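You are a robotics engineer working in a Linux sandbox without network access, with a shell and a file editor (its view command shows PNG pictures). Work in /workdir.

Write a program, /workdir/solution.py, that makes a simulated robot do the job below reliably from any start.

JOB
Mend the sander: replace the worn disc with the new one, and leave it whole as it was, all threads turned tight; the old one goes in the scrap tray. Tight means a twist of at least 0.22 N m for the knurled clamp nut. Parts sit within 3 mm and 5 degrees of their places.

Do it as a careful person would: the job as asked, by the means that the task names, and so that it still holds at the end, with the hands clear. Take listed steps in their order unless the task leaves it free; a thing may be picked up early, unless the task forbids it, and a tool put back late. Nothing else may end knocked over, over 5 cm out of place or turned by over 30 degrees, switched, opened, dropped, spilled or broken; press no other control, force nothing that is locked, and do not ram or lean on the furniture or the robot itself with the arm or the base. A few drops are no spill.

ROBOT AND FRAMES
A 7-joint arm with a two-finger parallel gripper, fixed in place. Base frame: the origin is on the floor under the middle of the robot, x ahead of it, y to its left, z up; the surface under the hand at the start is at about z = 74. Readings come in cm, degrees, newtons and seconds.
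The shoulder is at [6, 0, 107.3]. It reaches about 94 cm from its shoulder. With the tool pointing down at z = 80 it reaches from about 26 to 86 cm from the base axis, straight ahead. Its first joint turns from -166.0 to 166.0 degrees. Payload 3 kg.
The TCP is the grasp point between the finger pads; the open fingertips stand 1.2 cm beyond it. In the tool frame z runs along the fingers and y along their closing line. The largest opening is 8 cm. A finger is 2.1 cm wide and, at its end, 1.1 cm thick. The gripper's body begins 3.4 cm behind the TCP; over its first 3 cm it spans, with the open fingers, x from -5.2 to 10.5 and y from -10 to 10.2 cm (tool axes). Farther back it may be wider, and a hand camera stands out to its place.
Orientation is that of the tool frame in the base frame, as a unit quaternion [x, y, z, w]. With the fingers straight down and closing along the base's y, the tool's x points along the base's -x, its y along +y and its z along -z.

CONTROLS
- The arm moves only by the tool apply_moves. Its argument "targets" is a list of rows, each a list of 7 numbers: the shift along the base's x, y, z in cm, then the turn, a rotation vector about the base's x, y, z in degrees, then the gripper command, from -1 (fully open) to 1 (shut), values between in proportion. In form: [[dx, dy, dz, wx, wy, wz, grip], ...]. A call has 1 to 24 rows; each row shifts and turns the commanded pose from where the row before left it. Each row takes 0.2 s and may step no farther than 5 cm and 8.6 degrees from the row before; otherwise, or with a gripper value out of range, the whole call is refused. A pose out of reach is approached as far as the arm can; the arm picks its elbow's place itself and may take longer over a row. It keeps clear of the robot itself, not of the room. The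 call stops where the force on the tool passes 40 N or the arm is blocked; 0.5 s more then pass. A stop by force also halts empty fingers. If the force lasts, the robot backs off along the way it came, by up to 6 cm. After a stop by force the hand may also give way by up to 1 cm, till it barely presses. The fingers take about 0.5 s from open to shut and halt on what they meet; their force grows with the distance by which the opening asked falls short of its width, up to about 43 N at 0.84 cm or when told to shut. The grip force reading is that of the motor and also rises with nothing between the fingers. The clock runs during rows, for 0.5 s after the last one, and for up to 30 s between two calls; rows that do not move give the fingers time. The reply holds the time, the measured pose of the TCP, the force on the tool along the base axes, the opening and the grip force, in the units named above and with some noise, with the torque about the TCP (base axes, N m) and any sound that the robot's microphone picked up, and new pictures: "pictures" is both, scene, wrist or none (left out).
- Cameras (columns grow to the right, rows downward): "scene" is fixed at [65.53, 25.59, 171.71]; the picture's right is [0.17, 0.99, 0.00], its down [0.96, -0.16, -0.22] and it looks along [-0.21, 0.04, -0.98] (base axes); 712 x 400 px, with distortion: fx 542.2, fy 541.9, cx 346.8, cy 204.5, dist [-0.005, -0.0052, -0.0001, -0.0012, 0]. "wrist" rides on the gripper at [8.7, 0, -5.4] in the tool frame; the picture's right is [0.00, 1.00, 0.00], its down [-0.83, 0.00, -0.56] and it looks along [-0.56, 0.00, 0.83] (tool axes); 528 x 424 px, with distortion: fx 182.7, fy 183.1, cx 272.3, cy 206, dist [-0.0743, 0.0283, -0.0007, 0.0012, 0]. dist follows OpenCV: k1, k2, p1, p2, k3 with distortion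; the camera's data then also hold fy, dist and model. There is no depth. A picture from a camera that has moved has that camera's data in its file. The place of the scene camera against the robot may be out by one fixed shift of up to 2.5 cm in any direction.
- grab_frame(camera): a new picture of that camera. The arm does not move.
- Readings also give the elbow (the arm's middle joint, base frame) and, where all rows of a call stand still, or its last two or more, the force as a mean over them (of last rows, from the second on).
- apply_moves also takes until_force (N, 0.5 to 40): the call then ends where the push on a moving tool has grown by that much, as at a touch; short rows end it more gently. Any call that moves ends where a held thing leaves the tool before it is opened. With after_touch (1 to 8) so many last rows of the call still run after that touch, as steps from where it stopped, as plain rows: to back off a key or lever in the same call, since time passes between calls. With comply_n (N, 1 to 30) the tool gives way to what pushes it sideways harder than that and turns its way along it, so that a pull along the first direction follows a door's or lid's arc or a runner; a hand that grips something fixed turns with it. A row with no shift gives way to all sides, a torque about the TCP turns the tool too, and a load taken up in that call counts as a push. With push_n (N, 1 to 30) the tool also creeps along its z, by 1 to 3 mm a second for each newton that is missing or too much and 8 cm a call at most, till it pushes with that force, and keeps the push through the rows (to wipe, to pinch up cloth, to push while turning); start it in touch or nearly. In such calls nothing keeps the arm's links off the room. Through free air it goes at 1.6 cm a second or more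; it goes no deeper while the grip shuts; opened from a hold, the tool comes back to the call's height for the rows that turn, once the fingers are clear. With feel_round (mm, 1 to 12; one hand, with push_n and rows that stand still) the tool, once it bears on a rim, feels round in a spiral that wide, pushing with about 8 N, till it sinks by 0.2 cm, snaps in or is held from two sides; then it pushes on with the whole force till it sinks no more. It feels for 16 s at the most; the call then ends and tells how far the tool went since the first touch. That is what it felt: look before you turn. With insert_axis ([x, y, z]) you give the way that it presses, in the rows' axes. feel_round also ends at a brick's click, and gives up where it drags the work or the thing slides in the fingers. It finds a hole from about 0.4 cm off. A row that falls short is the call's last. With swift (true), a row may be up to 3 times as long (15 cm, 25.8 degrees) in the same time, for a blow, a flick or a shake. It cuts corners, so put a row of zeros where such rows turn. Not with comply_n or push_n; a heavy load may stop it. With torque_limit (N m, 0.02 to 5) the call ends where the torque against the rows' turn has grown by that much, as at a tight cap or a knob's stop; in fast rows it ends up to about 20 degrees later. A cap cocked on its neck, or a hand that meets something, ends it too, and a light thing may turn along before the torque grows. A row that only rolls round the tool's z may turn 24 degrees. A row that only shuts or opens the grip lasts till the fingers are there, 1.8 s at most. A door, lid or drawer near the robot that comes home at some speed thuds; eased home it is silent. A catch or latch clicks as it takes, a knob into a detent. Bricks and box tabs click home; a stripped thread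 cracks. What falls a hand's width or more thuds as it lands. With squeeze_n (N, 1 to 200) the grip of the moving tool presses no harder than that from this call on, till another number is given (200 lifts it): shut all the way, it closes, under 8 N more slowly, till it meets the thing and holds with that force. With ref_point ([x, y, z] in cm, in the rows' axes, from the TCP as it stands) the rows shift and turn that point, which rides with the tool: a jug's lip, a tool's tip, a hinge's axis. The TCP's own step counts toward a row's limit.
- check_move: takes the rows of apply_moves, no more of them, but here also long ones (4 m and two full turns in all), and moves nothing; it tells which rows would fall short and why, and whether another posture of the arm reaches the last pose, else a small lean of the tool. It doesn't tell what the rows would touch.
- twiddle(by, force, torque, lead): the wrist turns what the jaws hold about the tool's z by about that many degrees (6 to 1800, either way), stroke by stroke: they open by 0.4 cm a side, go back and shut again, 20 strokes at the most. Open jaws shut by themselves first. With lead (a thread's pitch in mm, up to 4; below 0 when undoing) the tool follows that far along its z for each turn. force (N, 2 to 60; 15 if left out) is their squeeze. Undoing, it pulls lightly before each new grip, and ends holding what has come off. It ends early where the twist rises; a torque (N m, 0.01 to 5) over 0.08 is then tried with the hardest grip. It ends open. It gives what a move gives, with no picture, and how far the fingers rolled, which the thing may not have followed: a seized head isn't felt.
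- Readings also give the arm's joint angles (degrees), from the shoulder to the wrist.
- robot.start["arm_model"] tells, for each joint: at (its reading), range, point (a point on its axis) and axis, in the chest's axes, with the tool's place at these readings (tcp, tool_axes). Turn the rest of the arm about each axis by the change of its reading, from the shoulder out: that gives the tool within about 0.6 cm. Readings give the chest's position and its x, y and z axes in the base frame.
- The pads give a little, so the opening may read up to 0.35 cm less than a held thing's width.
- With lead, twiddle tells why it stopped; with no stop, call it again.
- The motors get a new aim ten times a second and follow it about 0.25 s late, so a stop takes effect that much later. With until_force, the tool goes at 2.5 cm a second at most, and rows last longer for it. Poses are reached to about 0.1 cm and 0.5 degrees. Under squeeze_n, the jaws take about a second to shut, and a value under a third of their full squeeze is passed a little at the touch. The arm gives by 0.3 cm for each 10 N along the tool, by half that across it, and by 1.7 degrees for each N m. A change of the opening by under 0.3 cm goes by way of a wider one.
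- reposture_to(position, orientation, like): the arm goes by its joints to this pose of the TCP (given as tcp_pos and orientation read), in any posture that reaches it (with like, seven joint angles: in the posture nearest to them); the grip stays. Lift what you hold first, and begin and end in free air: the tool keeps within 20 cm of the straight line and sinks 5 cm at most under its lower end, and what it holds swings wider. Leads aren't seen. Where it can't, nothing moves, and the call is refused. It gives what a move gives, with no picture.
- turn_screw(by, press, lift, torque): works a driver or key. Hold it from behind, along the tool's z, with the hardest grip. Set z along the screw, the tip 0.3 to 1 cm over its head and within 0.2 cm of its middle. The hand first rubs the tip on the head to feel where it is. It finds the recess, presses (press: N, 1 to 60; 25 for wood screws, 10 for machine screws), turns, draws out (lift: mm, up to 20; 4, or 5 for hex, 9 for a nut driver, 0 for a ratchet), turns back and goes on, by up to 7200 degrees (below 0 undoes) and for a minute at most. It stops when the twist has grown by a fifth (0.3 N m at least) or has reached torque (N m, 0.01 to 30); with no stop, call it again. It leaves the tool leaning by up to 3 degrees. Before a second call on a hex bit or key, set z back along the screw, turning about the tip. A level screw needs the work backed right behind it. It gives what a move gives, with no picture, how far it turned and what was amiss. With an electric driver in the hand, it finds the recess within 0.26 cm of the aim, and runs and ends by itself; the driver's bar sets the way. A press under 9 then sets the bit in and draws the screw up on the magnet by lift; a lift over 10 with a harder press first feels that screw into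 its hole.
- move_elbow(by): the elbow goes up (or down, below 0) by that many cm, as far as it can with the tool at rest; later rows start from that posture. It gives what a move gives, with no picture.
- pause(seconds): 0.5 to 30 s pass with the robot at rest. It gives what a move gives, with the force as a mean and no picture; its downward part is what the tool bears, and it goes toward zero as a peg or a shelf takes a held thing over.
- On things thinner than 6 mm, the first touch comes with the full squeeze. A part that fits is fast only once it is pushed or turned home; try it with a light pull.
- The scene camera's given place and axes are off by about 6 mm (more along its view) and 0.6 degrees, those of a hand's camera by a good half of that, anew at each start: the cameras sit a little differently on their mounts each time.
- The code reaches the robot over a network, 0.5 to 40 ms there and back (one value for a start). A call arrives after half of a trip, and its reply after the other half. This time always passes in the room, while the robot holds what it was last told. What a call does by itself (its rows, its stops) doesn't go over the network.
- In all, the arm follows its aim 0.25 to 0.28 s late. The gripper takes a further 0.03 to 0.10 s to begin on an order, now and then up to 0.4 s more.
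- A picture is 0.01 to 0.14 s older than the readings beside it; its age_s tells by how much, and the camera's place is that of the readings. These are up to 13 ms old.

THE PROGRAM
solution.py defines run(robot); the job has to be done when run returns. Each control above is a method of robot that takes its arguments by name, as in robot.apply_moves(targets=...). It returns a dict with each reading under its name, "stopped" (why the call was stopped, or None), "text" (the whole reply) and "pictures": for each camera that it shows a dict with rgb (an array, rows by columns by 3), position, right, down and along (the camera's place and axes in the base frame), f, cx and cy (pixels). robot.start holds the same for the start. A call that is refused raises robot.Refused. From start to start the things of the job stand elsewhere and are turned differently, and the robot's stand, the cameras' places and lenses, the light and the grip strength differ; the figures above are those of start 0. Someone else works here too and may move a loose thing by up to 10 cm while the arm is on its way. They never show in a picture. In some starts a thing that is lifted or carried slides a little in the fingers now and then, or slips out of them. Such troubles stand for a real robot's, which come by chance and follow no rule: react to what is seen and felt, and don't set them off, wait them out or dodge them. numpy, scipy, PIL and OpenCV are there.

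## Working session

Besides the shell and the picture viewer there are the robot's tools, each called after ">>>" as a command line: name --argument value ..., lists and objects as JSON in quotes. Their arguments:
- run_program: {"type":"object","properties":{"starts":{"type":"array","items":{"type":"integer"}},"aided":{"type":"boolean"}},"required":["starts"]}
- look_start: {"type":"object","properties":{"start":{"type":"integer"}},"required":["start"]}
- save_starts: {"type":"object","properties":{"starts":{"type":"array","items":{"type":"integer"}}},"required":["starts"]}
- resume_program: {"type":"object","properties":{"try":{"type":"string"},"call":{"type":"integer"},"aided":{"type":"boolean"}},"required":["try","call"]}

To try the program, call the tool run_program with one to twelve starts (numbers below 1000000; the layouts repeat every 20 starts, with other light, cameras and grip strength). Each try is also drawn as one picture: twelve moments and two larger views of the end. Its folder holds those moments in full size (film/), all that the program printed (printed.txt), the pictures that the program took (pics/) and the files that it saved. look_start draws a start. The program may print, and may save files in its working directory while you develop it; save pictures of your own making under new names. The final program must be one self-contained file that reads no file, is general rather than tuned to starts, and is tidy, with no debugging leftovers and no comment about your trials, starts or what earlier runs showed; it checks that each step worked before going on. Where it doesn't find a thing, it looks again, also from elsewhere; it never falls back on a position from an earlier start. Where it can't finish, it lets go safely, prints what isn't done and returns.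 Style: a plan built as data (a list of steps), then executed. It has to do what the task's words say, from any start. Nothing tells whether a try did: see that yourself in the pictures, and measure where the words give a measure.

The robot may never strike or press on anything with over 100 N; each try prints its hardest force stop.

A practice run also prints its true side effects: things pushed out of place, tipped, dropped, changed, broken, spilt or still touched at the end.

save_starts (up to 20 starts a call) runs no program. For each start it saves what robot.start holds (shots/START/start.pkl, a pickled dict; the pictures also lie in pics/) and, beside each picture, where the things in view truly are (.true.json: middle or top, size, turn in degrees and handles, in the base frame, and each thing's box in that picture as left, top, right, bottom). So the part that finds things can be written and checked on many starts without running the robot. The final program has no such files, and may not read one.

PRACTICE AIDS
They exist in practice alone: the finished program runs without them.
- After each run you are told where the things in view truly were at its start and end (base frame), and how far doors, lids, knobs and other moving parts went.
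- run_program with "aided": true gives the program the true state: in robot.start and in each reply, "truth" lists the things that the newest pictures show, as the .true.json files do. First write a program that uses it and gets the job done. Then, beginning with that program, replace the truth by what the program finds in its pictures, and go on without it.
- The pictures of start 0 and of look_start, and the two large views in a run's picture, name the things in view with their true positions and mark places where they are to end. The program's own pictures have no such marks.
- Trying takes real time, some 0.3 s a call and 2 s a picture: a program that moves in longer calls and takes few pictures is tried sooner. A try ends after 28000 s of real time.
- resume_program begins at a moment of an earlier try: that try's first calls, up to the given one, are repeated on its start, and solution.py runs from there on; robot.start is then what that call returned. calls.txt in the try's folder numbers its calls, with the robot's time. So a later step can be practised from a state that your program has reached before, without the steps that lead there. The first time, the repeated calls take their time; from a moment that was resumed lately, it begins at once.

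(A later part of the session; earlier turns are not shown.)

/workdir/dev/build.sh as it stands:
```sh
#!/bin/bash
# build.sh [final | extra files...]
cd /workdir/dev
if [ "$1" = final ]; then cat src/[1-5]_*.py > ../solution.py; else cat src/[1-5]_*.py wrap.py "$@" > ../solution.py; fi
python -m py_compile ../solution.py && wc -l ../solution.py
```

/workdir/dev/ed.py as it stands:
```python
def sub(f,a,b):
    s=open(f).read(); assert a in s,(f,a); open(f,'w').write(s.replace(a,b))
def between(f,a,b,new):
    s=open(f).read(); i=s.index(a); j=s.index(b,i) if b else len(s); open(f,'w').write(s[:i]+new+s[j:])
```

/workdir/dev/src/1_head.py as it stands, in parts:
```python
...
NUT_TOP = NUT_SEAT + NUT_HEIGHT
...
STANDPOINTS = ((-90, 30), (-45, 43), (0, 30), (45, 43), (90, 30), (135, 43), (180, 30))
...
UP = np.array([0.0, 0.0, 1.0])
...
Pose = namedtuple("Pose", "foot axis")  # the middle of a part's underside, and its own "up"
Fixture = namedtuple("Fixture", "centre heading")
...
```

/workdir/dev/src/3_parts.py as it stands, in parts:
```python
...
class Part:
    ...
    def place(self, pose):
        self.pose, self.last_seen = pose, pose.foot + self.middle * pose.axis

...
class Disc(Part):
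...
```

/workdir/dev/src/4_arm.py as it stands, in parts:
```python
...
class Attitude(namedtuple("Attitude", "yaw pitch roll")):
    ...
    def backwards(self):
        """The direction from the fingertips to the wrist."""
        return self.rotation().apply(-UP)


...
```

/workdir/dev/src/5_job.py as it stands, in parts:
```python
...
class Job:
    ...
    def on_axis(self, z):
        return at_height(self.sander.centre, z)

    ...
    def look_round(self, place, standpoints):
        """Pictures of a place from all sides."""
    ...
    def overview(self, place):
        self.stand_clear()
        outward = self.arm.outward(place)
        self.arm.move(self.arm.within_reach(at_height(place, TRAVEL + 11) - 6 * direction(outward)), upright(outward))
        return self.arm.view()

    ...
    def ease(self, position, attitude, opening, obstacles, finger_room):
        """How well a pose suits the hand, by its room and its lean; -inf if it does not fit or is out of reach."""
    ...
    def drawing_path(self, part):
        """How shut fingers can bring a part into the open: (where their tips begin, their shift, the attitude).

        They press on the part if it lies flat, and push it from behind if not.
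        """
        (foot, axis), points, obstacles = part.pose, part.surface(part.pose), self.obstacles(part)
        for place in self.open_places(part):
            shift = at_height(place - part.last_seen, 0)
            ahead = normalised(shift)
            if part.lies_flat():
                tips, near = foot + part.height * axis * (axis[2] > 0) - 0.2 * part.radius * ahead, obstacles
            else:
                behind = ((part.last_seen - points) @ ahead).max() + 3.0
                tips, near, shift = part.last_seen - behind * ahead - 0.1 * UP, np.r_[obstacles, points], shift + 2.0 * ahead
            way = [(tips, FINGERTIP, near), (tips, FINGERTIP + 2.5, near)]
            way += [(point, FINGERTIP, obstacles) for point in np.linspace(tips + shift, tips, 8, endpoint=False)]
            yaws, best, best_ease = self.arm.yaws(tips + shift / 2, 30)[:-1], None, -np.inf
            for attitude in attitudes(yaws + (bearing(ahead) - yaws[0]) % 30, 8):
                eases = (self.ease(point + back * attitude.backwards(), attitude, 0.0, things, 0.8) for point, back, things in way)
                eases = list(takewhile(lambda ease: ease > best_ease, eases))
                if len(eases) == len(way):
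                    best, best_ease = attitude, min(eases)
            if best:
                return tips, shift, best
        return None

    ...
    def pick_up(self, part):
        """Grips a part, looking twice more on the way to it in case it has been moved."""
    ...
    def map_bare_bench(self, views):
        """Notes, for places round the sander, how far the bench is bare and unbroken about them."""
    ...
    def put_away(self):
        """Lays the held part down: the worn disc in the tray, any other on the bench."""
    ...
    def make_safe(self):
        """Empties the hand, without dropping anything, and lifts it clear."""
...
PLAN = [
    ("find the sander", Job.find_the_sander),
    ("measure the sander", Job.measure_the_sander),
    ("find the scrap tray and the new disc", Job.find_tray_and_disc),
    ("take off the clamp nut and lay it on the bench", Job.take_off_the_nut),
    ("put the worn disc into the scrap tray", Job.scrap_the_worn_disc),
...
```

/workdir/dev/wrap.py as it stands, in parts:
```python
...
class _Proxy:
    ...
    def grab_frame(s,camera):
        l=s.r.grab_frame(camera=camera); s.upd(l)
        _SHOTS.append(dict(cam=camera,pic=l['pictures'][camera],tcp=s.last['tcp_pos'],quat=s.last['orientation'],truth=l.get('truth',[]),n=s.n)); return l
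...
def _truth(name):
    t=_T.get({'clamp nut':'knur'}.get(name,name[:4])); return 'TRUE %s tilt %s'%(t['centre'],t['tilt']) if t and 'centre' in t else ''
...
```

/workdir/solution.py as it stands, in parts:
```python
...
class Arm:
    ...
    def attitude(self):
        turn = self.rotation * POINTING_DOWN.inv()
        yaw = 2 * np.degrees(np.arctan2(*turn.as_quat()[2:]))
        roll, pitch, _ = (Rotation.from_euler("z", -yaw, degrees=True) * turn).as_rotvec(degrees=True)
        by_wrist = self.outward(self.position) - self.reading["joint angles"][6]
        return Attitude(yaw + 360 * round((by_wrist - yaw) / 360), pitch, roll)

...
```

```bash
cd /workdir; cat > dev/x20.py <<'EOF'

def _setup(job):
    arm=job.arm; arm.mount=np.array([-0.42,-0.1,-0.35,0.37,-0.19,-0.04]); arm.datum=0.01
    job.sander=Fixture(np.array([52.33,46.69,0.]),316.0); job.tray=Fixture(np.array([66.69,30.79,74.]),134.5)
    job.map_bare_bench(job.look_round(job.on_axis(NUT_TOP),STANDPOINTS[::2])+[job.overview(job.sander.centre)])
    job.nut.place(Pose(np.array([32.2,48.9,74.]),UP)); job.new.place(Pose(np.array([52.7,65.9,74.]),UP))
    job.worn.last_seen=np.array([61.,42.7,77.4]); job.worn.fallen=True
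PLAN[:4]=[('setup',_setup)]
EOF
dev/build.sh x20.py
```

```text
1497 ../solution.py
```

>>> resume_program --try "061_start121" --call 188 --aided true

```text
start 121: the program ran to its end; ended at 874 s after 244 calls; force stops 0; side effects: head disc worn was dropped, not set down; picture: runs/062_start121/film.png
truly, at the start (base frame, cm): new disc middle [52.7, 65.9, 75.4], turned 55.0 degrees; knurled clamp nut middle [52.3, 46.7, 87.1], turned -45.0 degrees; worn disc middle [52.3, 46.7, 84.8], turned -45.0 degrees; scrap tray top [65.8, 31.8, 74.4], turned -45.0 degrees; scrap tray middle [65.8, 31.8, 77.0], turned -45.0 degrees
truly, at the end (base frame, cm): 
While trying to put the worn disc into the scrap tray: the worn disc lies so that the hand cannot grip it.
While trying to put the worn disc into the scrap tray: the worn disc lies so that the hand cannot grip it.
While trying to put the worn disc into the scrap tray: the worn disc lies so that the hand cannot get at it.
Not done: put the worn disc into the scrap tray; fit the new disc; screw the clamp nut on; tighten the clamp nut; take the hand away and look the sander over.
```

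```bash
cd /workdir; cat runs/062_start121/log.txt | cut -c1-220
```

```text
== setup #0
max joints [ 38.6  36.5  53.8 110.2  35.5  59.8 158.2]
== put the worn disc into the scrap tray #10
locate worn disc #10 t 396
  search . . [61.  42.7 77.4] 18 #24 t 411 -> (0.70,Pose([61.05 40.1  78.16] tilt 135 az -47)) centre [61.72 39.37 77.17] TRUE [61.7, 39.3, 77.3] tilt 135
  fit_tray 7 [66.69 30.79 74.  ] -> (array([67.22, 30.26, 74.  ]), np.float64(133.1))
pick_up worn disc #24 t 411 !! the worn disc lies so that the hand cannot grip it
  best_grasp worn disc #24 t 411
  draw_out worn disc #24 t 411
    drawing_path worn disc #24 t 411 -> ([55.57 34.26 77.65],[4.45 4.28 0.  ],(133.89,0.00,0))
  locate worn disc #30 t 435
    search . . [64.35 42.75 78.81] 18 #46 t 454 -> (0.72,Pose([64.55 43.63 78.18] tilt 134 az -46)) centre [65.24 42.91 77.19] TRUE [65.2, 42.8, 77.2] tilt 136
    fit_tray 7 [67.22 30.26 74.  ] -> (array([67.27, 30.29, 74.  ]), np.float64(133.1))
  best_grasp worn disc #46 t 454
  draw_out worn disc #46 t 454
    drawing_path worn disc #46 t 454 -> ([59.13 37.75 77.67],[8.93 8.75 0.  ],(134.44,0.00,0))
  locate worn disc #53 t 486
    search . . [72.6  51.09 78.86] 18 #69 t 505 -> (0.85,Pose([67.68 47.83 76.72] tilt 177 az -99)) centre [67.66 47.75 75.32] TRUE [67.6, 47.7, 75.4] tilt 180
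    search . . [67.67 47.8  76.14] 18 #83 t 522 -> (0.79,Pose([67.64 47.79 76.67] tilt 178 az -99)) centre [67.63 47.73 75.27] TRUE [67.6, 47.7, 75.4] tilt 180
    fit_tray 7 [67.27 30.29 74.  ] -> (array([67.27, 30.68, 74.  ]), np.float64(132.5))
  best_grasp worn disc #83 t 522
  draw_out worn disc #83 t 522
    drawing_path worn disc #83 t 522 -> ([67.16 46.89 76.8 ],[2.69 4.93 0.  ],(181.33,16.00,0))
    #90 t 546.8 [66.34, 46.98, 78.25] w 0.0 F [0.4, 0.2, -0.6] T -0.03 stopped in row 3: the force on the tool changed by []
  locate worn disc #91 t 550
    search . . [68.99 51.82 78.25] 18 #110 t 570 -> (0.89,Pose([69.49 50.88 76.62] tilt 177 az -154)) centre [69.42 50.85 75.22] TRUE [69.4, 50.8, 75.4] tilt 180
    fit_tray 7 [67.27 30.68 74.  ] -> (array([67.32, 30.72, 74.  ]), np.float64(132.3))
  best_grasp worn disc #110 t 570
  draw_out worn disc #110 t 570
    drawing_path worn disc #110 t 570 -> ([70.26 50.27 76.8 ],[-5.13  3.82  0.  ],(203.30,16.00,8))
    #118 t 602.4 [69.97, 50.31, 78.24] w 0.0 F [0.2, 0.7, 1.0] T 0.0 stopped in row 3: the force on the tool changed by []
  locate worn disc #119 t 606
    search . . [65.01 54.04 78.21] 18 #136 t 624 -> (0.88,Pose([64.6  54.45 76.6 ] tilt 178 az -146)) centre [64.55 54.42 75.2 ] TRUE [64.8, 54.4, 75.4] tilt 180
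    fit_tray 7 [67.32 30.72 74.  ] -> (array([67.19, 30.67, 74.  ]), np.float64(130.9))
make_safe #136 t 624
pick_up worn disc #137 t 629 !! the worn disc lies so that the hand cannot grip it
  best_grasp worn disc #137 t 629
  draw_out worn disc #137 t 629
    drawing_path worn disc #137 t 629 -> ([64.2  53.52 76.8 ],[1.75 4.25 0.  ],(217.61,16.00,0))
    #145 t 657.7 [63.69, 53.23, 78.24] w 0.0 F [-0.3, 0.2, 0.8] T -0.02 stopped in row 4: the force on the tool changed by []
  locate worn disc #146 t 660
    search . . [65.41 57.43 78.24] 18 #163 t 678 -> (0.89,Pose([65.37 56.27 76.67] tilt 178 az -171)) centre [65.32 56.26 75.27] TRUE [65.3, 56.2, 75.4] tilt 180
    fit_tray 7 [67.19 30.67 74.  ] -> (array([67.12, 31.01, 74.  ]), np.float64(132.9))
  best_grasp worn disc #163 t 678
  draw_out worn disc #163 t 678
    drawing_path worn disc #163 t 678 -> ([64.71 57.04 76.8 ],[ 2.98 -3.58  0.  ],(189.78,16.00,0))
    #171 t 712.2 [64.23, 56.98, 78.25] w 0.0 F [-0.1, 0.4, 0.7] T 0.02 stopped in row 5: the force on the tool changed by []
  locate worn disc #172 t 714
    search . . [67.32 53.27 78.23] 18 #190 t 734 -> (0.87,Pose([67.72 53.83 76.57] tilt 178 az -150)) centre [67.67 53.8  75.17] TRUE [67.7, 53.7, 75.4] tilt 180
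    fit_tray 7 [67.12 31.01 74.  ] -> (array([67.22, 30.62, 74.  ]), np.float64(131.3))
  best_grasp worn disc #190 t 734
  draw_out worn disc #190 t 734
    drawing_path worn disc #190 t 734 -> ([68.46 53.17 76.8 ],[-3.37  2.87  0.  ],(199.57,16.00,0))
    #198 t 768.6 [68.0, 52.86, 78.25] w 0.0 F [-1.8, 0.1, 0.3] T 0.02 stopped in row 3: the force on the tool changed by []
  locate worn disc #199 t 771
    search . . [64.78 55.67 78.24] 18 #216 t 789 -> (0.87,Pose([64.95 56.37 76.62] tilt 178 az -115)) centre [64.93 56.32 75.22] TRUE [64.9, 56.3, 75.4] tilt 180
    fit_tray 7 [67.22 30.62 74.  ] -> (array([67.2 , 30.73, 74.  ]), np.float64(130.7))
  best_grasp worn disc #216 t 789
  draw_out worn disc #216 t 789
    drawing_path worn disc #216 t 789 -> ([63.98 56.64 76.8 ],[ 5.39 -1.66  0.  ],(192.90,16.00,-8))
    #224 t 825.2 [63.47, 56.13, 78.34] w 0.0 F [0.6, -0.2, 0.7] T 0.0 stopped in row 3: the force on the tool changed by []
  locate worn disc #225 t 828
    search . . [68.72 54.51 78.31] 18 #242 t 846 -> (0.88,Pose([69.36 55.08 76.6 ] tilt 178 az -91)) centre [69.36 55.02 75.2 ] TRUE [69.4, 55.0, 75.4] tilt 180
    fit_tray 7 [67.2  30.73 74.  ] -> (array([67.15, 30.63, 74.  ]), np.float64(131.6))
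make_safe #242 t 846
pick_up worn disc #243 t 853 !! the worn disc lies so that the hand cannot get at it
  best_grasp worn disc #243 t 853
  draw_out worn disc #243 t 853 !! the worn disc lies so that the hand cannot get at it
    drawing_path worn disc #243 t 853
make_safe #243 t 853
max joints [ 44.8  75.9  52.3 114.6  58.4  75.3 165.9]
```

View /workdir/runs/062_start121/film.png

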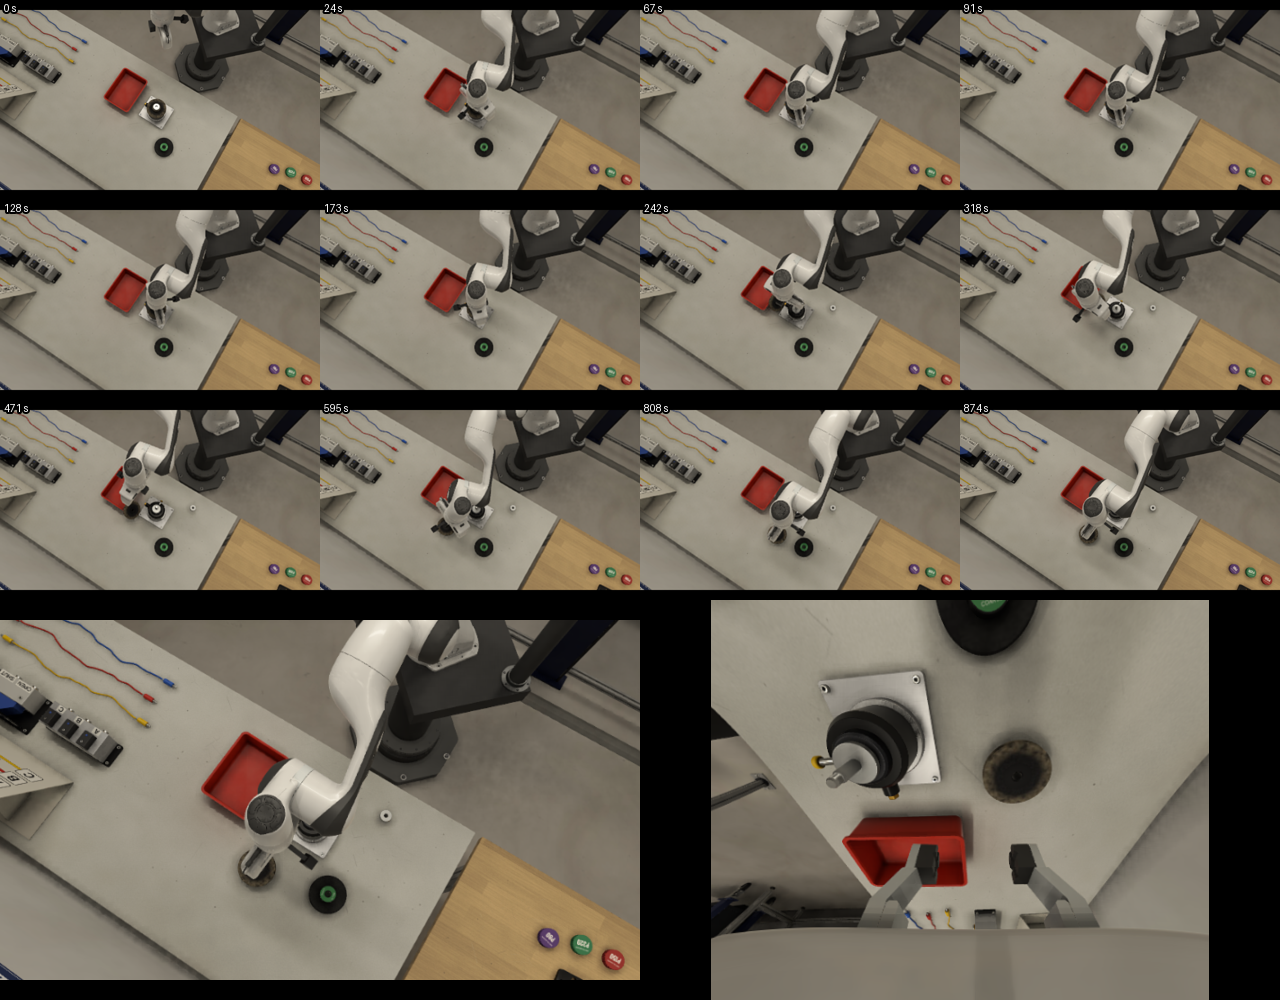

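```bash
cd /workdir; cat > dev/x21.py <<'EOF'

_g=Disc.grasp; _F={'min':0}
def _grasp(s,attitude,closing,backwards):
    if np.degrees(np.arccos(np.clip(backwards@s.pose.axis,-1,1)))<_F['min']: return None
    return _g(s,attitude,closing,backwards)
Disc.grasp=_grasp
def _slanted(job):
    for m in (30,38,38):
        _F['min']=m
        try:
            job.pick_up(job.new); a=job.arm.attitude; w=job.arm.held_width
            job.put_away(); _S['px'].grab_frame('wrist')
            print('slant',m,np.round(a),w,'->',_truth('new disc'))
        except Setback as e:
            print('slant',m,e); job.make_safe()
        _F['min']=0
PLAN.insert(3,('slanted',_slanted))
EOF
dev/build.sh x21.py
```

```text
1506 ../solution.py
```

>>> run_program --starts '[100,101,103,107]' --aided true

```text
start 100: the program ran to its end; ended at 1181 s after 676 calls; force stops 0; side effects: none; picture: runs/063_start100/film.png
truly, at the start (base frame, cm): new disc middle [48.7, 47.2, 75.4], turned -78.0 degrees; knurled clamp nut middle [55.9, 36.1, 87.1], turned -45.0 degrees; worn disc middle [55.9, 36.1, 84.8], turned -45.0 degrees; scrap tray top [69.3, 21.2, 74.4], turned -45.0 degrees
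truly, at the end (base frame, cm): new disc middle [55.9, 36.1, 84.8], turned -29.0 degrees; knurled clamp nut middle [55.9, 36.1, 87.1], turned 91.0 degrees; worn disc middle [72.1, 19.9, 75.8], turned -81.0 degrees; scrap tray top [71.4, 19.5, 74.4], turned -45.0 degrees; scrap tray middle [71.4, 19.5, 77.0], turned -45.0 degrees
slant 30 [123.  32.  -0.] 4.28 -> TRUE [31.9, 48.0, 75.4] tilt 0
slant 38 [107.  40.   0.] 4.32 -> TRUE [31.9, 48.0, 75.4] tilt 0
slant 38 [107.  40.  -0.] 4.22 -> TRUE [32.1, 48.1, 75.4] tilt 0
While trying to put the worn disc into the scrap tray: it slipped out of the fingers.
While trying to fit the new disc: it slipped out of the fingers.
While trying to screw the clamp nut on: it slipped out of the fingers.
While trying to screw the clamp nut on: it slipped out of the fingers.
Done: the new disc is on, the nut is tight and the worn disc is in the scrap tray.

start 101: the program ran to its end; ended at 773 s after 416 calls; force stops 0; side effects: none; picture: runs/063_start101/film.png
truly, at the start (base frame, cm): new disc middle [52.7, 65.9, 75.4], turned 55.0 degrees; knurled clamp nut middle [52.3, 46.7, 87.1], turned -45.0 degrees; worn disc middle [52.3, 46.7, 84.8], turned -45.0 degrees; scrap tray top [65.8, 31.8, 74.4], turned -45.0 degrees
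truly, at the end (base frame, cm): new disc middle [52.3, 46.6, 84.8], turned 62.0 degrees; knurled clamp nut middle [52.3, 46.7, 87.1], turned 155.0 degrees; worn disc middle [65.8, 31.8, 75.8], turned -91.0 degrees; scrap tray top [65.8, 31.8, 74.4], turned -45.0 degrees; scrap tray middle [65.8, 31.8, 77.0], turned -45.0 degrees
slant 30 [170.  32.   0.] 4.29 -> TRUE [26.3, 58.9, 75.4] tilt 0
slant 38 [126.  40.   0.] 4.3 -> TRUE [26.4, 58.7, 75.4] tilt 0
slant 38 [126.  40.  -0.] 4.27 -> TRUE [26.3, 58.7, 75.4] tilt 0
Done: the new disc is on, the nut is tight and the worn disc is in the scrap tray.

start 103: the program ran to its end; ended at 882 s after 502 calls; force stops 0; side effects: none; picture: runs/063_start103/film.png
truly, at the start (base frame, cm): new disc middle [38.6, 40.3, 75.4], turned 37.0 degrees; knurled clamp nut middle [48.8, 29.0, 87.1], turned -45.0 degrees; worn disc middle [48.8, 29.0, 84.8], turned -45.0 degrees; scrap tray top [62.2, 14.1, 74.4], turned -45.0 degrees; scrap tray middle [62.2, 14.1, 77.0], turned -45.0 degrees
truly, at the end (base frame, cm): new disc middle [48.8, 29.0, 84.8], turned 50.0 degrees; knurled clamp nut middle [48.8, 29.0, 87.1], turned 130.0 degrees; worn disc middle [62.3, 13.9, 75.8], turned -79.0 degrees; scrap tray top [62.2, 14.1, 74.4], turned -45.0 degrees; scrap tray middle [62.2, 14.1, 77.0], turned -45.0 degrees
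slant 30 [116.  32.  -1.] 4.25 -> TRUE [57.2, 48.6, 75.4] tilt 0
slant 38 [129.  40.   0.] 4.23 -> TRUE [59.0, 49.1, 75.4] tilt 0
slant 38 [128.  41.  -0.] 4.22 -> TRUE [59.0, 48.7, 75.4] tilt 0
While trying to screw the clamp nut on: the clamp nut is not where it was.
Done: the new disc is on, the nut is tight and the worn disc is in the scrap tray.

start 107: the program ran to its end; ended at 814 s after 475 calls; force stops 0; side effects: none; picture: runs/063_start107/film.png
truly, at the start (base frame, cm): new disc middle [41.6, 59.4, 75.4], turned -2.0 degrees; knurled clamp nut middle [48.8, 43.1, 87.1], turned -45.0 degrees; worn disc middle [48.8, 43.1, 84.8], turned -45.0 degrees; scrap tray top [62.2, 28.3, 74.4], turned -45.0 degrees
truly, at the end (base frame, cm): new disc middle [48.8, 43.1, 84.8], turned 0.0 degrees; knurled clamp nut middle [48.8, 43.1, 87.1], turned 43.0 degrees; worn disc middle [62.5, 28.1, 75.8], turned -91.0 degrees; scrap tray top [62.2, 28.3, 74.4], turned -45.0 degrees; scrap tray middle [62.2, 28.3, 77.0], turned -45.0 degrees
slant 30 [134.  32.  -0.] 4.21 -> TRUE [25.2, 56.8, 75.4] tilt 0
slant 38 [127.  40.   0.] 4.3 -> TRUE [24.9, 57.4, 75.4] tilt 0
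slant 38 [126.  40.  -0.] 4.33 -> TRUE [24.7, 57.0, 75.4] tilt 0
Done: the new disc is on, the nut is tight and the worn disc is in the scrap tray.
```

```bash
cd /workdir; sed -n '/== put the worn/,/== fit the new/p' runs/063_start100/log.txt | cut -c1-230; awk 'length>130{print FILENAME": "FNR": "length}' dev/src/*.py
```

```text
== put the worn disc into the scrap tray #206
pick_up worn disc #206 t 379
  best_grasp worn disc #206 t 379 -> ([55.85 36.05 86.15],(80.87,0.00,0),7.00,4.40,0.00)
  confirm . . #208 t 385 -> Pose([55.84 35.87 83.4 ] tilt 0 az 0) centre [55.84 35.87 84.8 ] TRUE [55.9, 36.1, 84.8] tilt 0
  confirm . . #210 t 386 -> Pose([55.84 35.92 83.4 ] tilt 0 az 0) centre [55.84 35.92 84.8 ] TRUE [55.9, 36.1, 84.8] tilt 0
  take_load worn disc Pose([55.85 36.05 83.4 ] tilt 0 az 0) #218 t 396 w 4.26 f 30 TRUE [55.9, 36.1, 84.8] tilt 0
lay_down [69.44 20.91 74.  ] 43.68 #218 t 396 !! it slipped out of the fingers
  carry_to [69.44 20.91 74.  ] (43.68,0.00,0.00) #218 t 396 !! it slipped out of the fingers
    #221 t 402.7 [68.71, 21.48, 84.85] w 0.0 F [-0.4, -0.1, 0.2] T -0.02 stopped in row 12: the held thing left the tool; the commanded pose is now the measured one []
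make_safe #221 t 403
locate worn disc #224 t 408
  search . . [68.71 21.48 84.84] 18 #238 t 423 -> (0.66,Pose([65.26 26.81 78.03] tilt 58 az 134)) centre [64.44 27.67 78.78] TRUE [64.3, 27.6, 78.8] tilt 57
  search . . [64.93 27.16 78.33] 18 #252 t 440 -> (0.59,Pose([65.16 26.78 78.02] tilt 58 az 134)) centre [64.33 27.62 78.77] TRUE [64.3, 27.6, 78.8] tilt 57
  fit_tray 7 [69.44 20.91 74.  ] -> (array([71.07, 20.02, 74.  ]), np.float64(134.4))
pick_up worn disc #252 t 440
  best_grasp worn disc #252 t 440 -> ([66.78 26.1  81.66],(49.35,8.00,24),4.00,1.15,8.86)
  confirm . . #256 t 450 -> Pose([65.4  26.76 78.02] tilt 58 az 134) centre [64.57 27.6  78.77] TRUE [64.3, 27.6, 78.8] tilt 57
  confirm . . #258 t 452 -> Pose([65.2  26.61 78.02] tilt 58 az 134) centre [64.37 27.45 78.77] TRUE [64.3, 27.6, 78.8] tilt 57
  take_load worn disc Pose([65.2  26.61 78.02] tilt 58 az 134) #262 t 458 w 1.43 f 30 TRUE [64.6, 27.5, 78.9] tilt 60
lay_down [71.07 20.02 74.  ] 44.44 #262 t 458
  carry_to [71.07 20.02 74.  ] (44.44,0.00,22.00) #262 t 458
  #269 t 476.0 [72.52, 18.67, 82.81] w 1.29 F [-0.1, 1.2, 0.9] T 0.0 stopped in row 24: the force on the tool changed b []
locate worn disc #273 t 482
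  search . . [71.08 20.05 74.98] 18 #289 t 500 -> (0.68,Pose([72.18 19.99 74.16] tilt 4 az 39)) centre [72.26 20.05 75.56] TRUE [72.1, 19.9, 75.8] tilt 0
  fit_tray 7 [71.07 20.02 74.  ] -> (array([71.58, 19.55, 74.  ]), np.float64(134.3))
max joints [ 28.2  51.7  37.1 119.3  25.6  85.8 167.1]
== fit the new disc #289
dev/src/5_job.py: 227: 131
```

```bash
cd /workdir; python - <<'EOF'
import sys; sys.path.insert(0,'dev')
from ed import sub
sub('dev/src/5_job.py','''                eases = (self.ease(point + back * attitude.backwards(), attitude, 0.0, things, 0.8) for point, back, things in way)
''','''                eases = (self.ease(point + back * attitude.backwards(), attitude, 0.0, things, 0.8)
                         for point, back, things in way)
''')
EOF
dev/build.sh final; rm -rf __pycache__; cp solution.py dev/final_064.py; md5sum solution.py; python -m pyflakes solution.py 2>&1 | head; grep -n "open(\|truth\|pickle" solution.py | grep -v "arm.open\|def open"
```

```text
1414 ../solution.py
3fc43af66229d7db085eeba2f05e78b2  solution.py
python3.13: No module named pyflakes
```

>>> run_program --starts '[122,123,124,125,126,127,128,129,130,131,132,133]'

```text
start 122: the program ran to its end; ended at 617 s after 323 calls; force stops 0; side effects: none; picture: runs/064_start122/film.png
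truly, at the start (base frame, cm): new disc middle [34.0, 50.3, 75.4], turned -169.0 degrees; knurled clamp nut middle [48.8, 43.1, 87.1], turned -45.0 degrees; worn disc middle [48.8, 43.1, 84.8], turned -45.0 degrees; scrap tray top [62.2, 28.3, 74.4], turned -45.0 degrees
truly, at the end (base frame, cm): new disc middle [48.8, 43.1, 84.8], turned -172.0 degrees; knurled clamp nut middle [48.8, 43.1, 87.1], turned 168.0 degrees; worn disc middle [62.9, 27.9, 75.8], turned -90.0 degrees; scrap tray top [62.2, 28.3, 74.4], turned -45.0 degrees; scrap tray middle [62.2, 28.3, 77.0], turned -45.0 degrees
While trying to put the worn disc into the scrap tray: it slipped out of the fingers.
Done: the new disc is on, the nut is tight and the worn disc is in the scrap tray.

start 123: the program ran to its end; ended at 594 s after 296 calls; force stops 0; side effects: none; picture: runs/064_start123/film.png
truly, at the start (base frame, cm): new disc middle [38.6, 40.4, 75.4], turned 37.0 degrees; knurled clamp nut middle [48.8, 29.0, 87.1], turned -45.0 degrees; worn disc middle [48.8, 29.0, 84.8], turned -45.0 degrees; scrap tray top [62.2, 14.2, 74.4], turned -45.0 degrees; scrap tray middle [62.2, 14.2, 77.0], turned -45.0 degrees
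truly, at the end (base frame, cm): new disc middle [48.8, 29.1, 84.8], turned 33.0 degrees; knurled clamp nut middle [48.8, 29.0, 87.1], turned 155.0 degrees; worn disc middle [62.5, 13.8, 75.8], turned -84.0 degrees; scrap tray top [62.2, 14.2, 74.4], turned -45.0 degrees; scrap tray middle [62.2, 14.2, 77.0], turned -45.0 degrees
Done: the new disc is on, the nut is tight and the worn disc is in the scrap tray.

start 124: the program ran to its end; ended at 574 s after 283 calls; force stops 0; side effects: none; picture: runs/064_start124/film.png
truly, at the start (base frame, cm): new disc middle [19.0, 46.7, 75.4], turned -130.0 degrees; knurled clamp nut middle [38.2, 39.6, 87.1], turned -45.0 degrees; worn disc middle [38.2, 39.6, 84.8], turned -45.0 degrees; scrap tray top [51.6, 24.7, 74.4], turned -45.0 degrees; scrap tray middle [51.6, 24.7, 77.0], turned -45.0 degrees
truly, at the end (base frame, cm): new disc middle [38.2, 39.5, 84.8], turned -127.0 degrees; knurled clamp nut middle [38.2, 39.6, 87.1], turned 52.0 degrees; worn disc middle [51.7, 24.4, 75.8], turned -97.0 degrees; scrap tray top [51.6, 24.7, 74.4], turned -45.0 degrees; scrap tray middle [51.6, 24.7, 77.0], turned -45.0 degrees
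Done: the new disc is on, the nut is tight and the worn disc is in the scrap tray.

start 125: the program ran to its end; ended at 570 s after 289 calls; force stops 0; side effects: none; picture: runs/064_start125/film.png
truly, at the start (base frame, cm): new disc middle [41.2, 59.4, 75.4], turned -133.0 degrees; knurled clamp nut middle [52.3, 39.6, 87.1], turned -45.0 degrees; worn disc middle [52.3, 39.6, 84.8], turned -45.0 degrees; scrap tray top [65.8, 24.8, 74.4], turned -45.0 degrees
truly, at the end (base frame, cm): new disc middle [52.3, 39.6, 84.8], turned -133.0 degrees; knurled clamp nut middle [52.3, 39.6, 87.1], turned 161.0 degrees; worn disc middle [66.1, 24.0, 75.8], turned -88.0 degrees; scrap tray top [65.8, 24.8, 74.4], turned -45.0 degrees; scrap tray middle [65.8, 24.8, 77.0], turned -45.0 degrees
Done: the new disc is on, the nut is tight and the worn disc is in the scrap tray.

start 126: the program ran to its end; ended at 637 s after 334 calls; force stops 0; side effects: none; picture: runs/064_start126/film.png
truly, at the start (base frame, cm): new disc middle [47.7, 48.0, 75.4], turned -28.0 degrees; knurled clamp nut middle [55.9, 36.1, 87.1], turned -45.0 degrees; worn disc middle [55.9, 36.1, 84.8], turned -45.0 degrees; scrap tray top [69.3, 21.2, 74.4], turned -45.0 degrees
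truly, at the end (base frame, cm): new disc middle [55.8, 36.1, 84.8], turned -27.0 degrees; knurled clamp nut middle [55.9, 36.1, 87.1], turned 67.0 degrees; worn disc middle [69.7, 21.0, 75.8], turned -89.0 degrees; scrap tray top [69.3, 21.2, 74.4], turned -45.0 degrees; scrap tray middle [69.3, 21.2, 77.0], turned -45.0 degrees
While trying to put the worn disc into the scrap tray: it slipped out of the fingers.
Done: the new disc is on, the nut is tight and the worn disc is in the scrap tray.

start 127: the program ran to its end; ended at 713 s after 454 calls; force stops 0; side effects: none; picture: runs/064_start127/film.png
truly, at the start (base frame, cm): new disc middle [41.6, 59.5, 75.4], turned -2.0 degrees; knurled clamp nut middle [48.8, 43.1, 87.1], turned -45.0 degrees; worn disc middle [48.8, 43.1, 84.8], turned -45.0 degrees; scrap tray top [62.2, 28.3, 74.4], turned -45.0 degrees
truly, at the end (base frame, cm): new disc middle [48.8, 43.1, 84.8], turned -2.0 degrees; knurled clamp nut middle [48.8, 43.1, 87.1], turned 131.0 degrees; worn disc middle [62.6, 28.2, 75.8], turned -92.0 degrees; scrap tray top [62.2, 28.3, 74.4], turned -45.0 degrees; scrap tray middle [62.2, 28.3, 77.0], turned -45.0 degrees
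Done: the new disc is on, the nut is tight and the worn disc is in the scrap tray.

start 128: the program ran to its end; ended at 641 s after 384 calls; force stops 0; side effects: none; picture: runs/064_start128/film.png
truly, at the start (base frame, cm): new disc middle [34.3, 37.5, 75.4], turned 35.0 degrees; knurled clamp nut middle [48.8, 29.0, 87.1], turned -45.0 degrees; worn disc middle [48.8, 29.0, 84.8], turned -45.0 degrees; scrap tray top [62.2, 14.1, 74.4], turned -45.0 degrees; scrap tray middle [62.2, 14.1, 77.0], turned -45.0 degrees
truly, at the end (base frame, cm): new disc middle [48.7, 29.0, 84.8], turned 32.0 degrees; knurled clamp nut middle [48.8, 29.0, 87.1], turned 156.0 degrees; worn disc middle [62.4, 13.9, 75.8], turned -80.0 degrees; scrap tray top [62.2, 14.1, 74.4], turned -45.0 degrees; scrap tray middle [62.2, 14.1, 77.0], turned -45.0 degrees
Done: the new disc is on, the nut is tight and the worn disc is in the scrap tray.

start 129: the program ran to its end; ended at 793 s after 552 calls; force stops 0; side effects: none; picture: runs/064_start129/film.png
truly, at the start (base frame, cm): new disc middle [38.8, 53.9, 75.4], turned 169.0 degrees; knurled clamp nut middle [45.3, 39.6, 87.1], turned -45.0 degrees; worn disc middle [45.3, 39.6, 84.8], turned -45.0 degrees; scrap tray top [58.7, 24.7, 74.4], turned -45.0 degrees; scrap tray middle [58.7, 24.7, 77.0], turned -45.0 degrees
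truly, at the end (base frame, cm): new disc middle [45.3, 39.6, 84.8], turned 169.0 degrees; knurled clamp nut middle [45.3, 39.6, 87.1], turned -19.0 degrees; worn disc middle [58.8, 24.4, 75.8], turned -91.0 degrees; scrap tray top [58.7, 24.7, 74.4], turned -45.0 degrees; scrap tray middle [58.7, 24.7, 77.0], turned -45.0 degrees
Done: the new disc is on, the nut is tight and the worn disc is in the scrap tray.

start 130: the program ran to its end; ended at 693 s after 394 calls; force stops 0; side effects: none; picture: runs/064_start130/film.png
truly, at the start (base frame, cm): new disc middle [35.7, 60.5, 75.4], turned 157.0 degrees; knurled clamp nut middle [45.3, 46.7, 87.1], turned -45.0 degrees; worn disc middle [45.3, 46.7, 84.8], turned -45.0 degrees; scrap tray top [58.7, 31.8, 74.4], turned -45.0 degrees
truly, at the end (base frame, cm): new disc middle [45.3, 46.7, 84.8], turned 152.0 degrees; knurled clamp nut middle [45.3, 46.7, 87.1], turned 84.0 degrees; worn disc middle [58.8, 31.7, 75.8], turned -96.0 degrees; scrap tray top [58.7, 31.8, 74.4], turned -45.0 degrees; scrap tray middle [58.7, 31.8, 77.0], turned -45.0 degrees
While trying to fit the new disc: the fingers did not close on it squarely.
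Done: the new disc is on, the nut is tight and the worn disc is in the scrap tray.

start 131: the program ran to its end; ended at 610 s after 320 calls; force stops 0; side effects: none; picture: runs/064_start131/film.png
truly, at the start (base frame, cm): new disc middle [35.7, 51.8, 75.4], turned -40.0 degrees; knurled clamp nut middle [45.3, 32.5, 87.1], turned -45.0 degrees; worn disc middle [45.3, 32.5, 84.8], turned -45.0 degrees; scrap tray top [58.7, 17.7, 74.4], turned -45.0 degrees
truly, at the end (base frame, cm): new disc middle [45.3, 32.5, 84.8], turned -40.0 degrees; knurled clamp nut middle [45.3, 32.5, 87.1], turned 151.0 degrees; worn disc middle [58.8, 17.8, 75.8], turned -85.0 degrees; scrap tray top [58.7, 17.7, 74.4], turned -45.0 degrees; scrap tray middle [58.7, 17.7, 77.0], turned -45.0 degrees
While trying to fit the new disc: the new disc is not where it was.
Done: the new disc is on, the nut is tight and the worn disc is in the scrap tray.

start 132: the program ran to its end; ended at 561 s after 287 calls; force stops 0; side effects: none; picture: runs/064_start132/film.png
truly, at the start (base frame, cm): new disc middle [22.7, 42.0, 75.4], turned -105.0 degrees; knurled clamp nut middle [45.2, 32.5, 87.1], turned -45.0 degrees; worn disc middle [45.2, 32.5, 84.8], turned -45.0 degrees; scrap tray top [58.7, 17.7, 74.4], turned -45.0 degrees
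truly, at the end (base frame, cm): new disc middle [45.2, 32.6, 84.8], turned -105.0 degrees; knurled clamp nut middle [45.2, 32.5, 87.1], turned 152.0 degrees; worn disc middle [58.9, 17.6, 75.8], turned -85.0 degrees; scrap tray top [58.7, 17.7, 74.4], turned -45.0 degrees; scrap tray middle [58.7, 17.7, 77.0], turned -45.0 degrees
Done: the new disc is on, the nut is tight and the worn disc is in the scrap tray.

start 133: the program ran to its end; ended at 676 s after 348 calls; force stops 0; side effects: none; picture: runs/064_start133/film.png
truly, at the start (base frame, cm): new disc middle [34.8, 51.1, 75.4], turned -89.0 degrees; knurled clamp nut middle [48.8, 43.1, 87.1], turned -45.0 degrees; worn disc middle [48.8, 43.1, 84.8], turned -45.0 degrees; scrap tray top [62.2, 28.3, 74.4], turned -45.0 degrees; scrap tray middle [62.2, 28.3, 77.0], turned -45.0 degrees
truly, at the end (base frame, cm): new disc middle [48.7, 43.1, 84.8], turned -94.0 degrees; knurled clamp nut middle [48.8, 43.1, 87.1], turned 29.0 degrees; worn disc middle [62.6, 28.2, 75.8], turned -91.0 degrees; scrap tray top [62.2, 28.3, 74.4], turned -45.0 degrees; scrap tray middle [62.2, 28.3, 77.0], turned -45.0 degrees
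While trying to screw the clamp nut on: it slipped out of the fingers.
Done: the new disc is on, the nut is tight and the worn disc is in the scrap tray.
```

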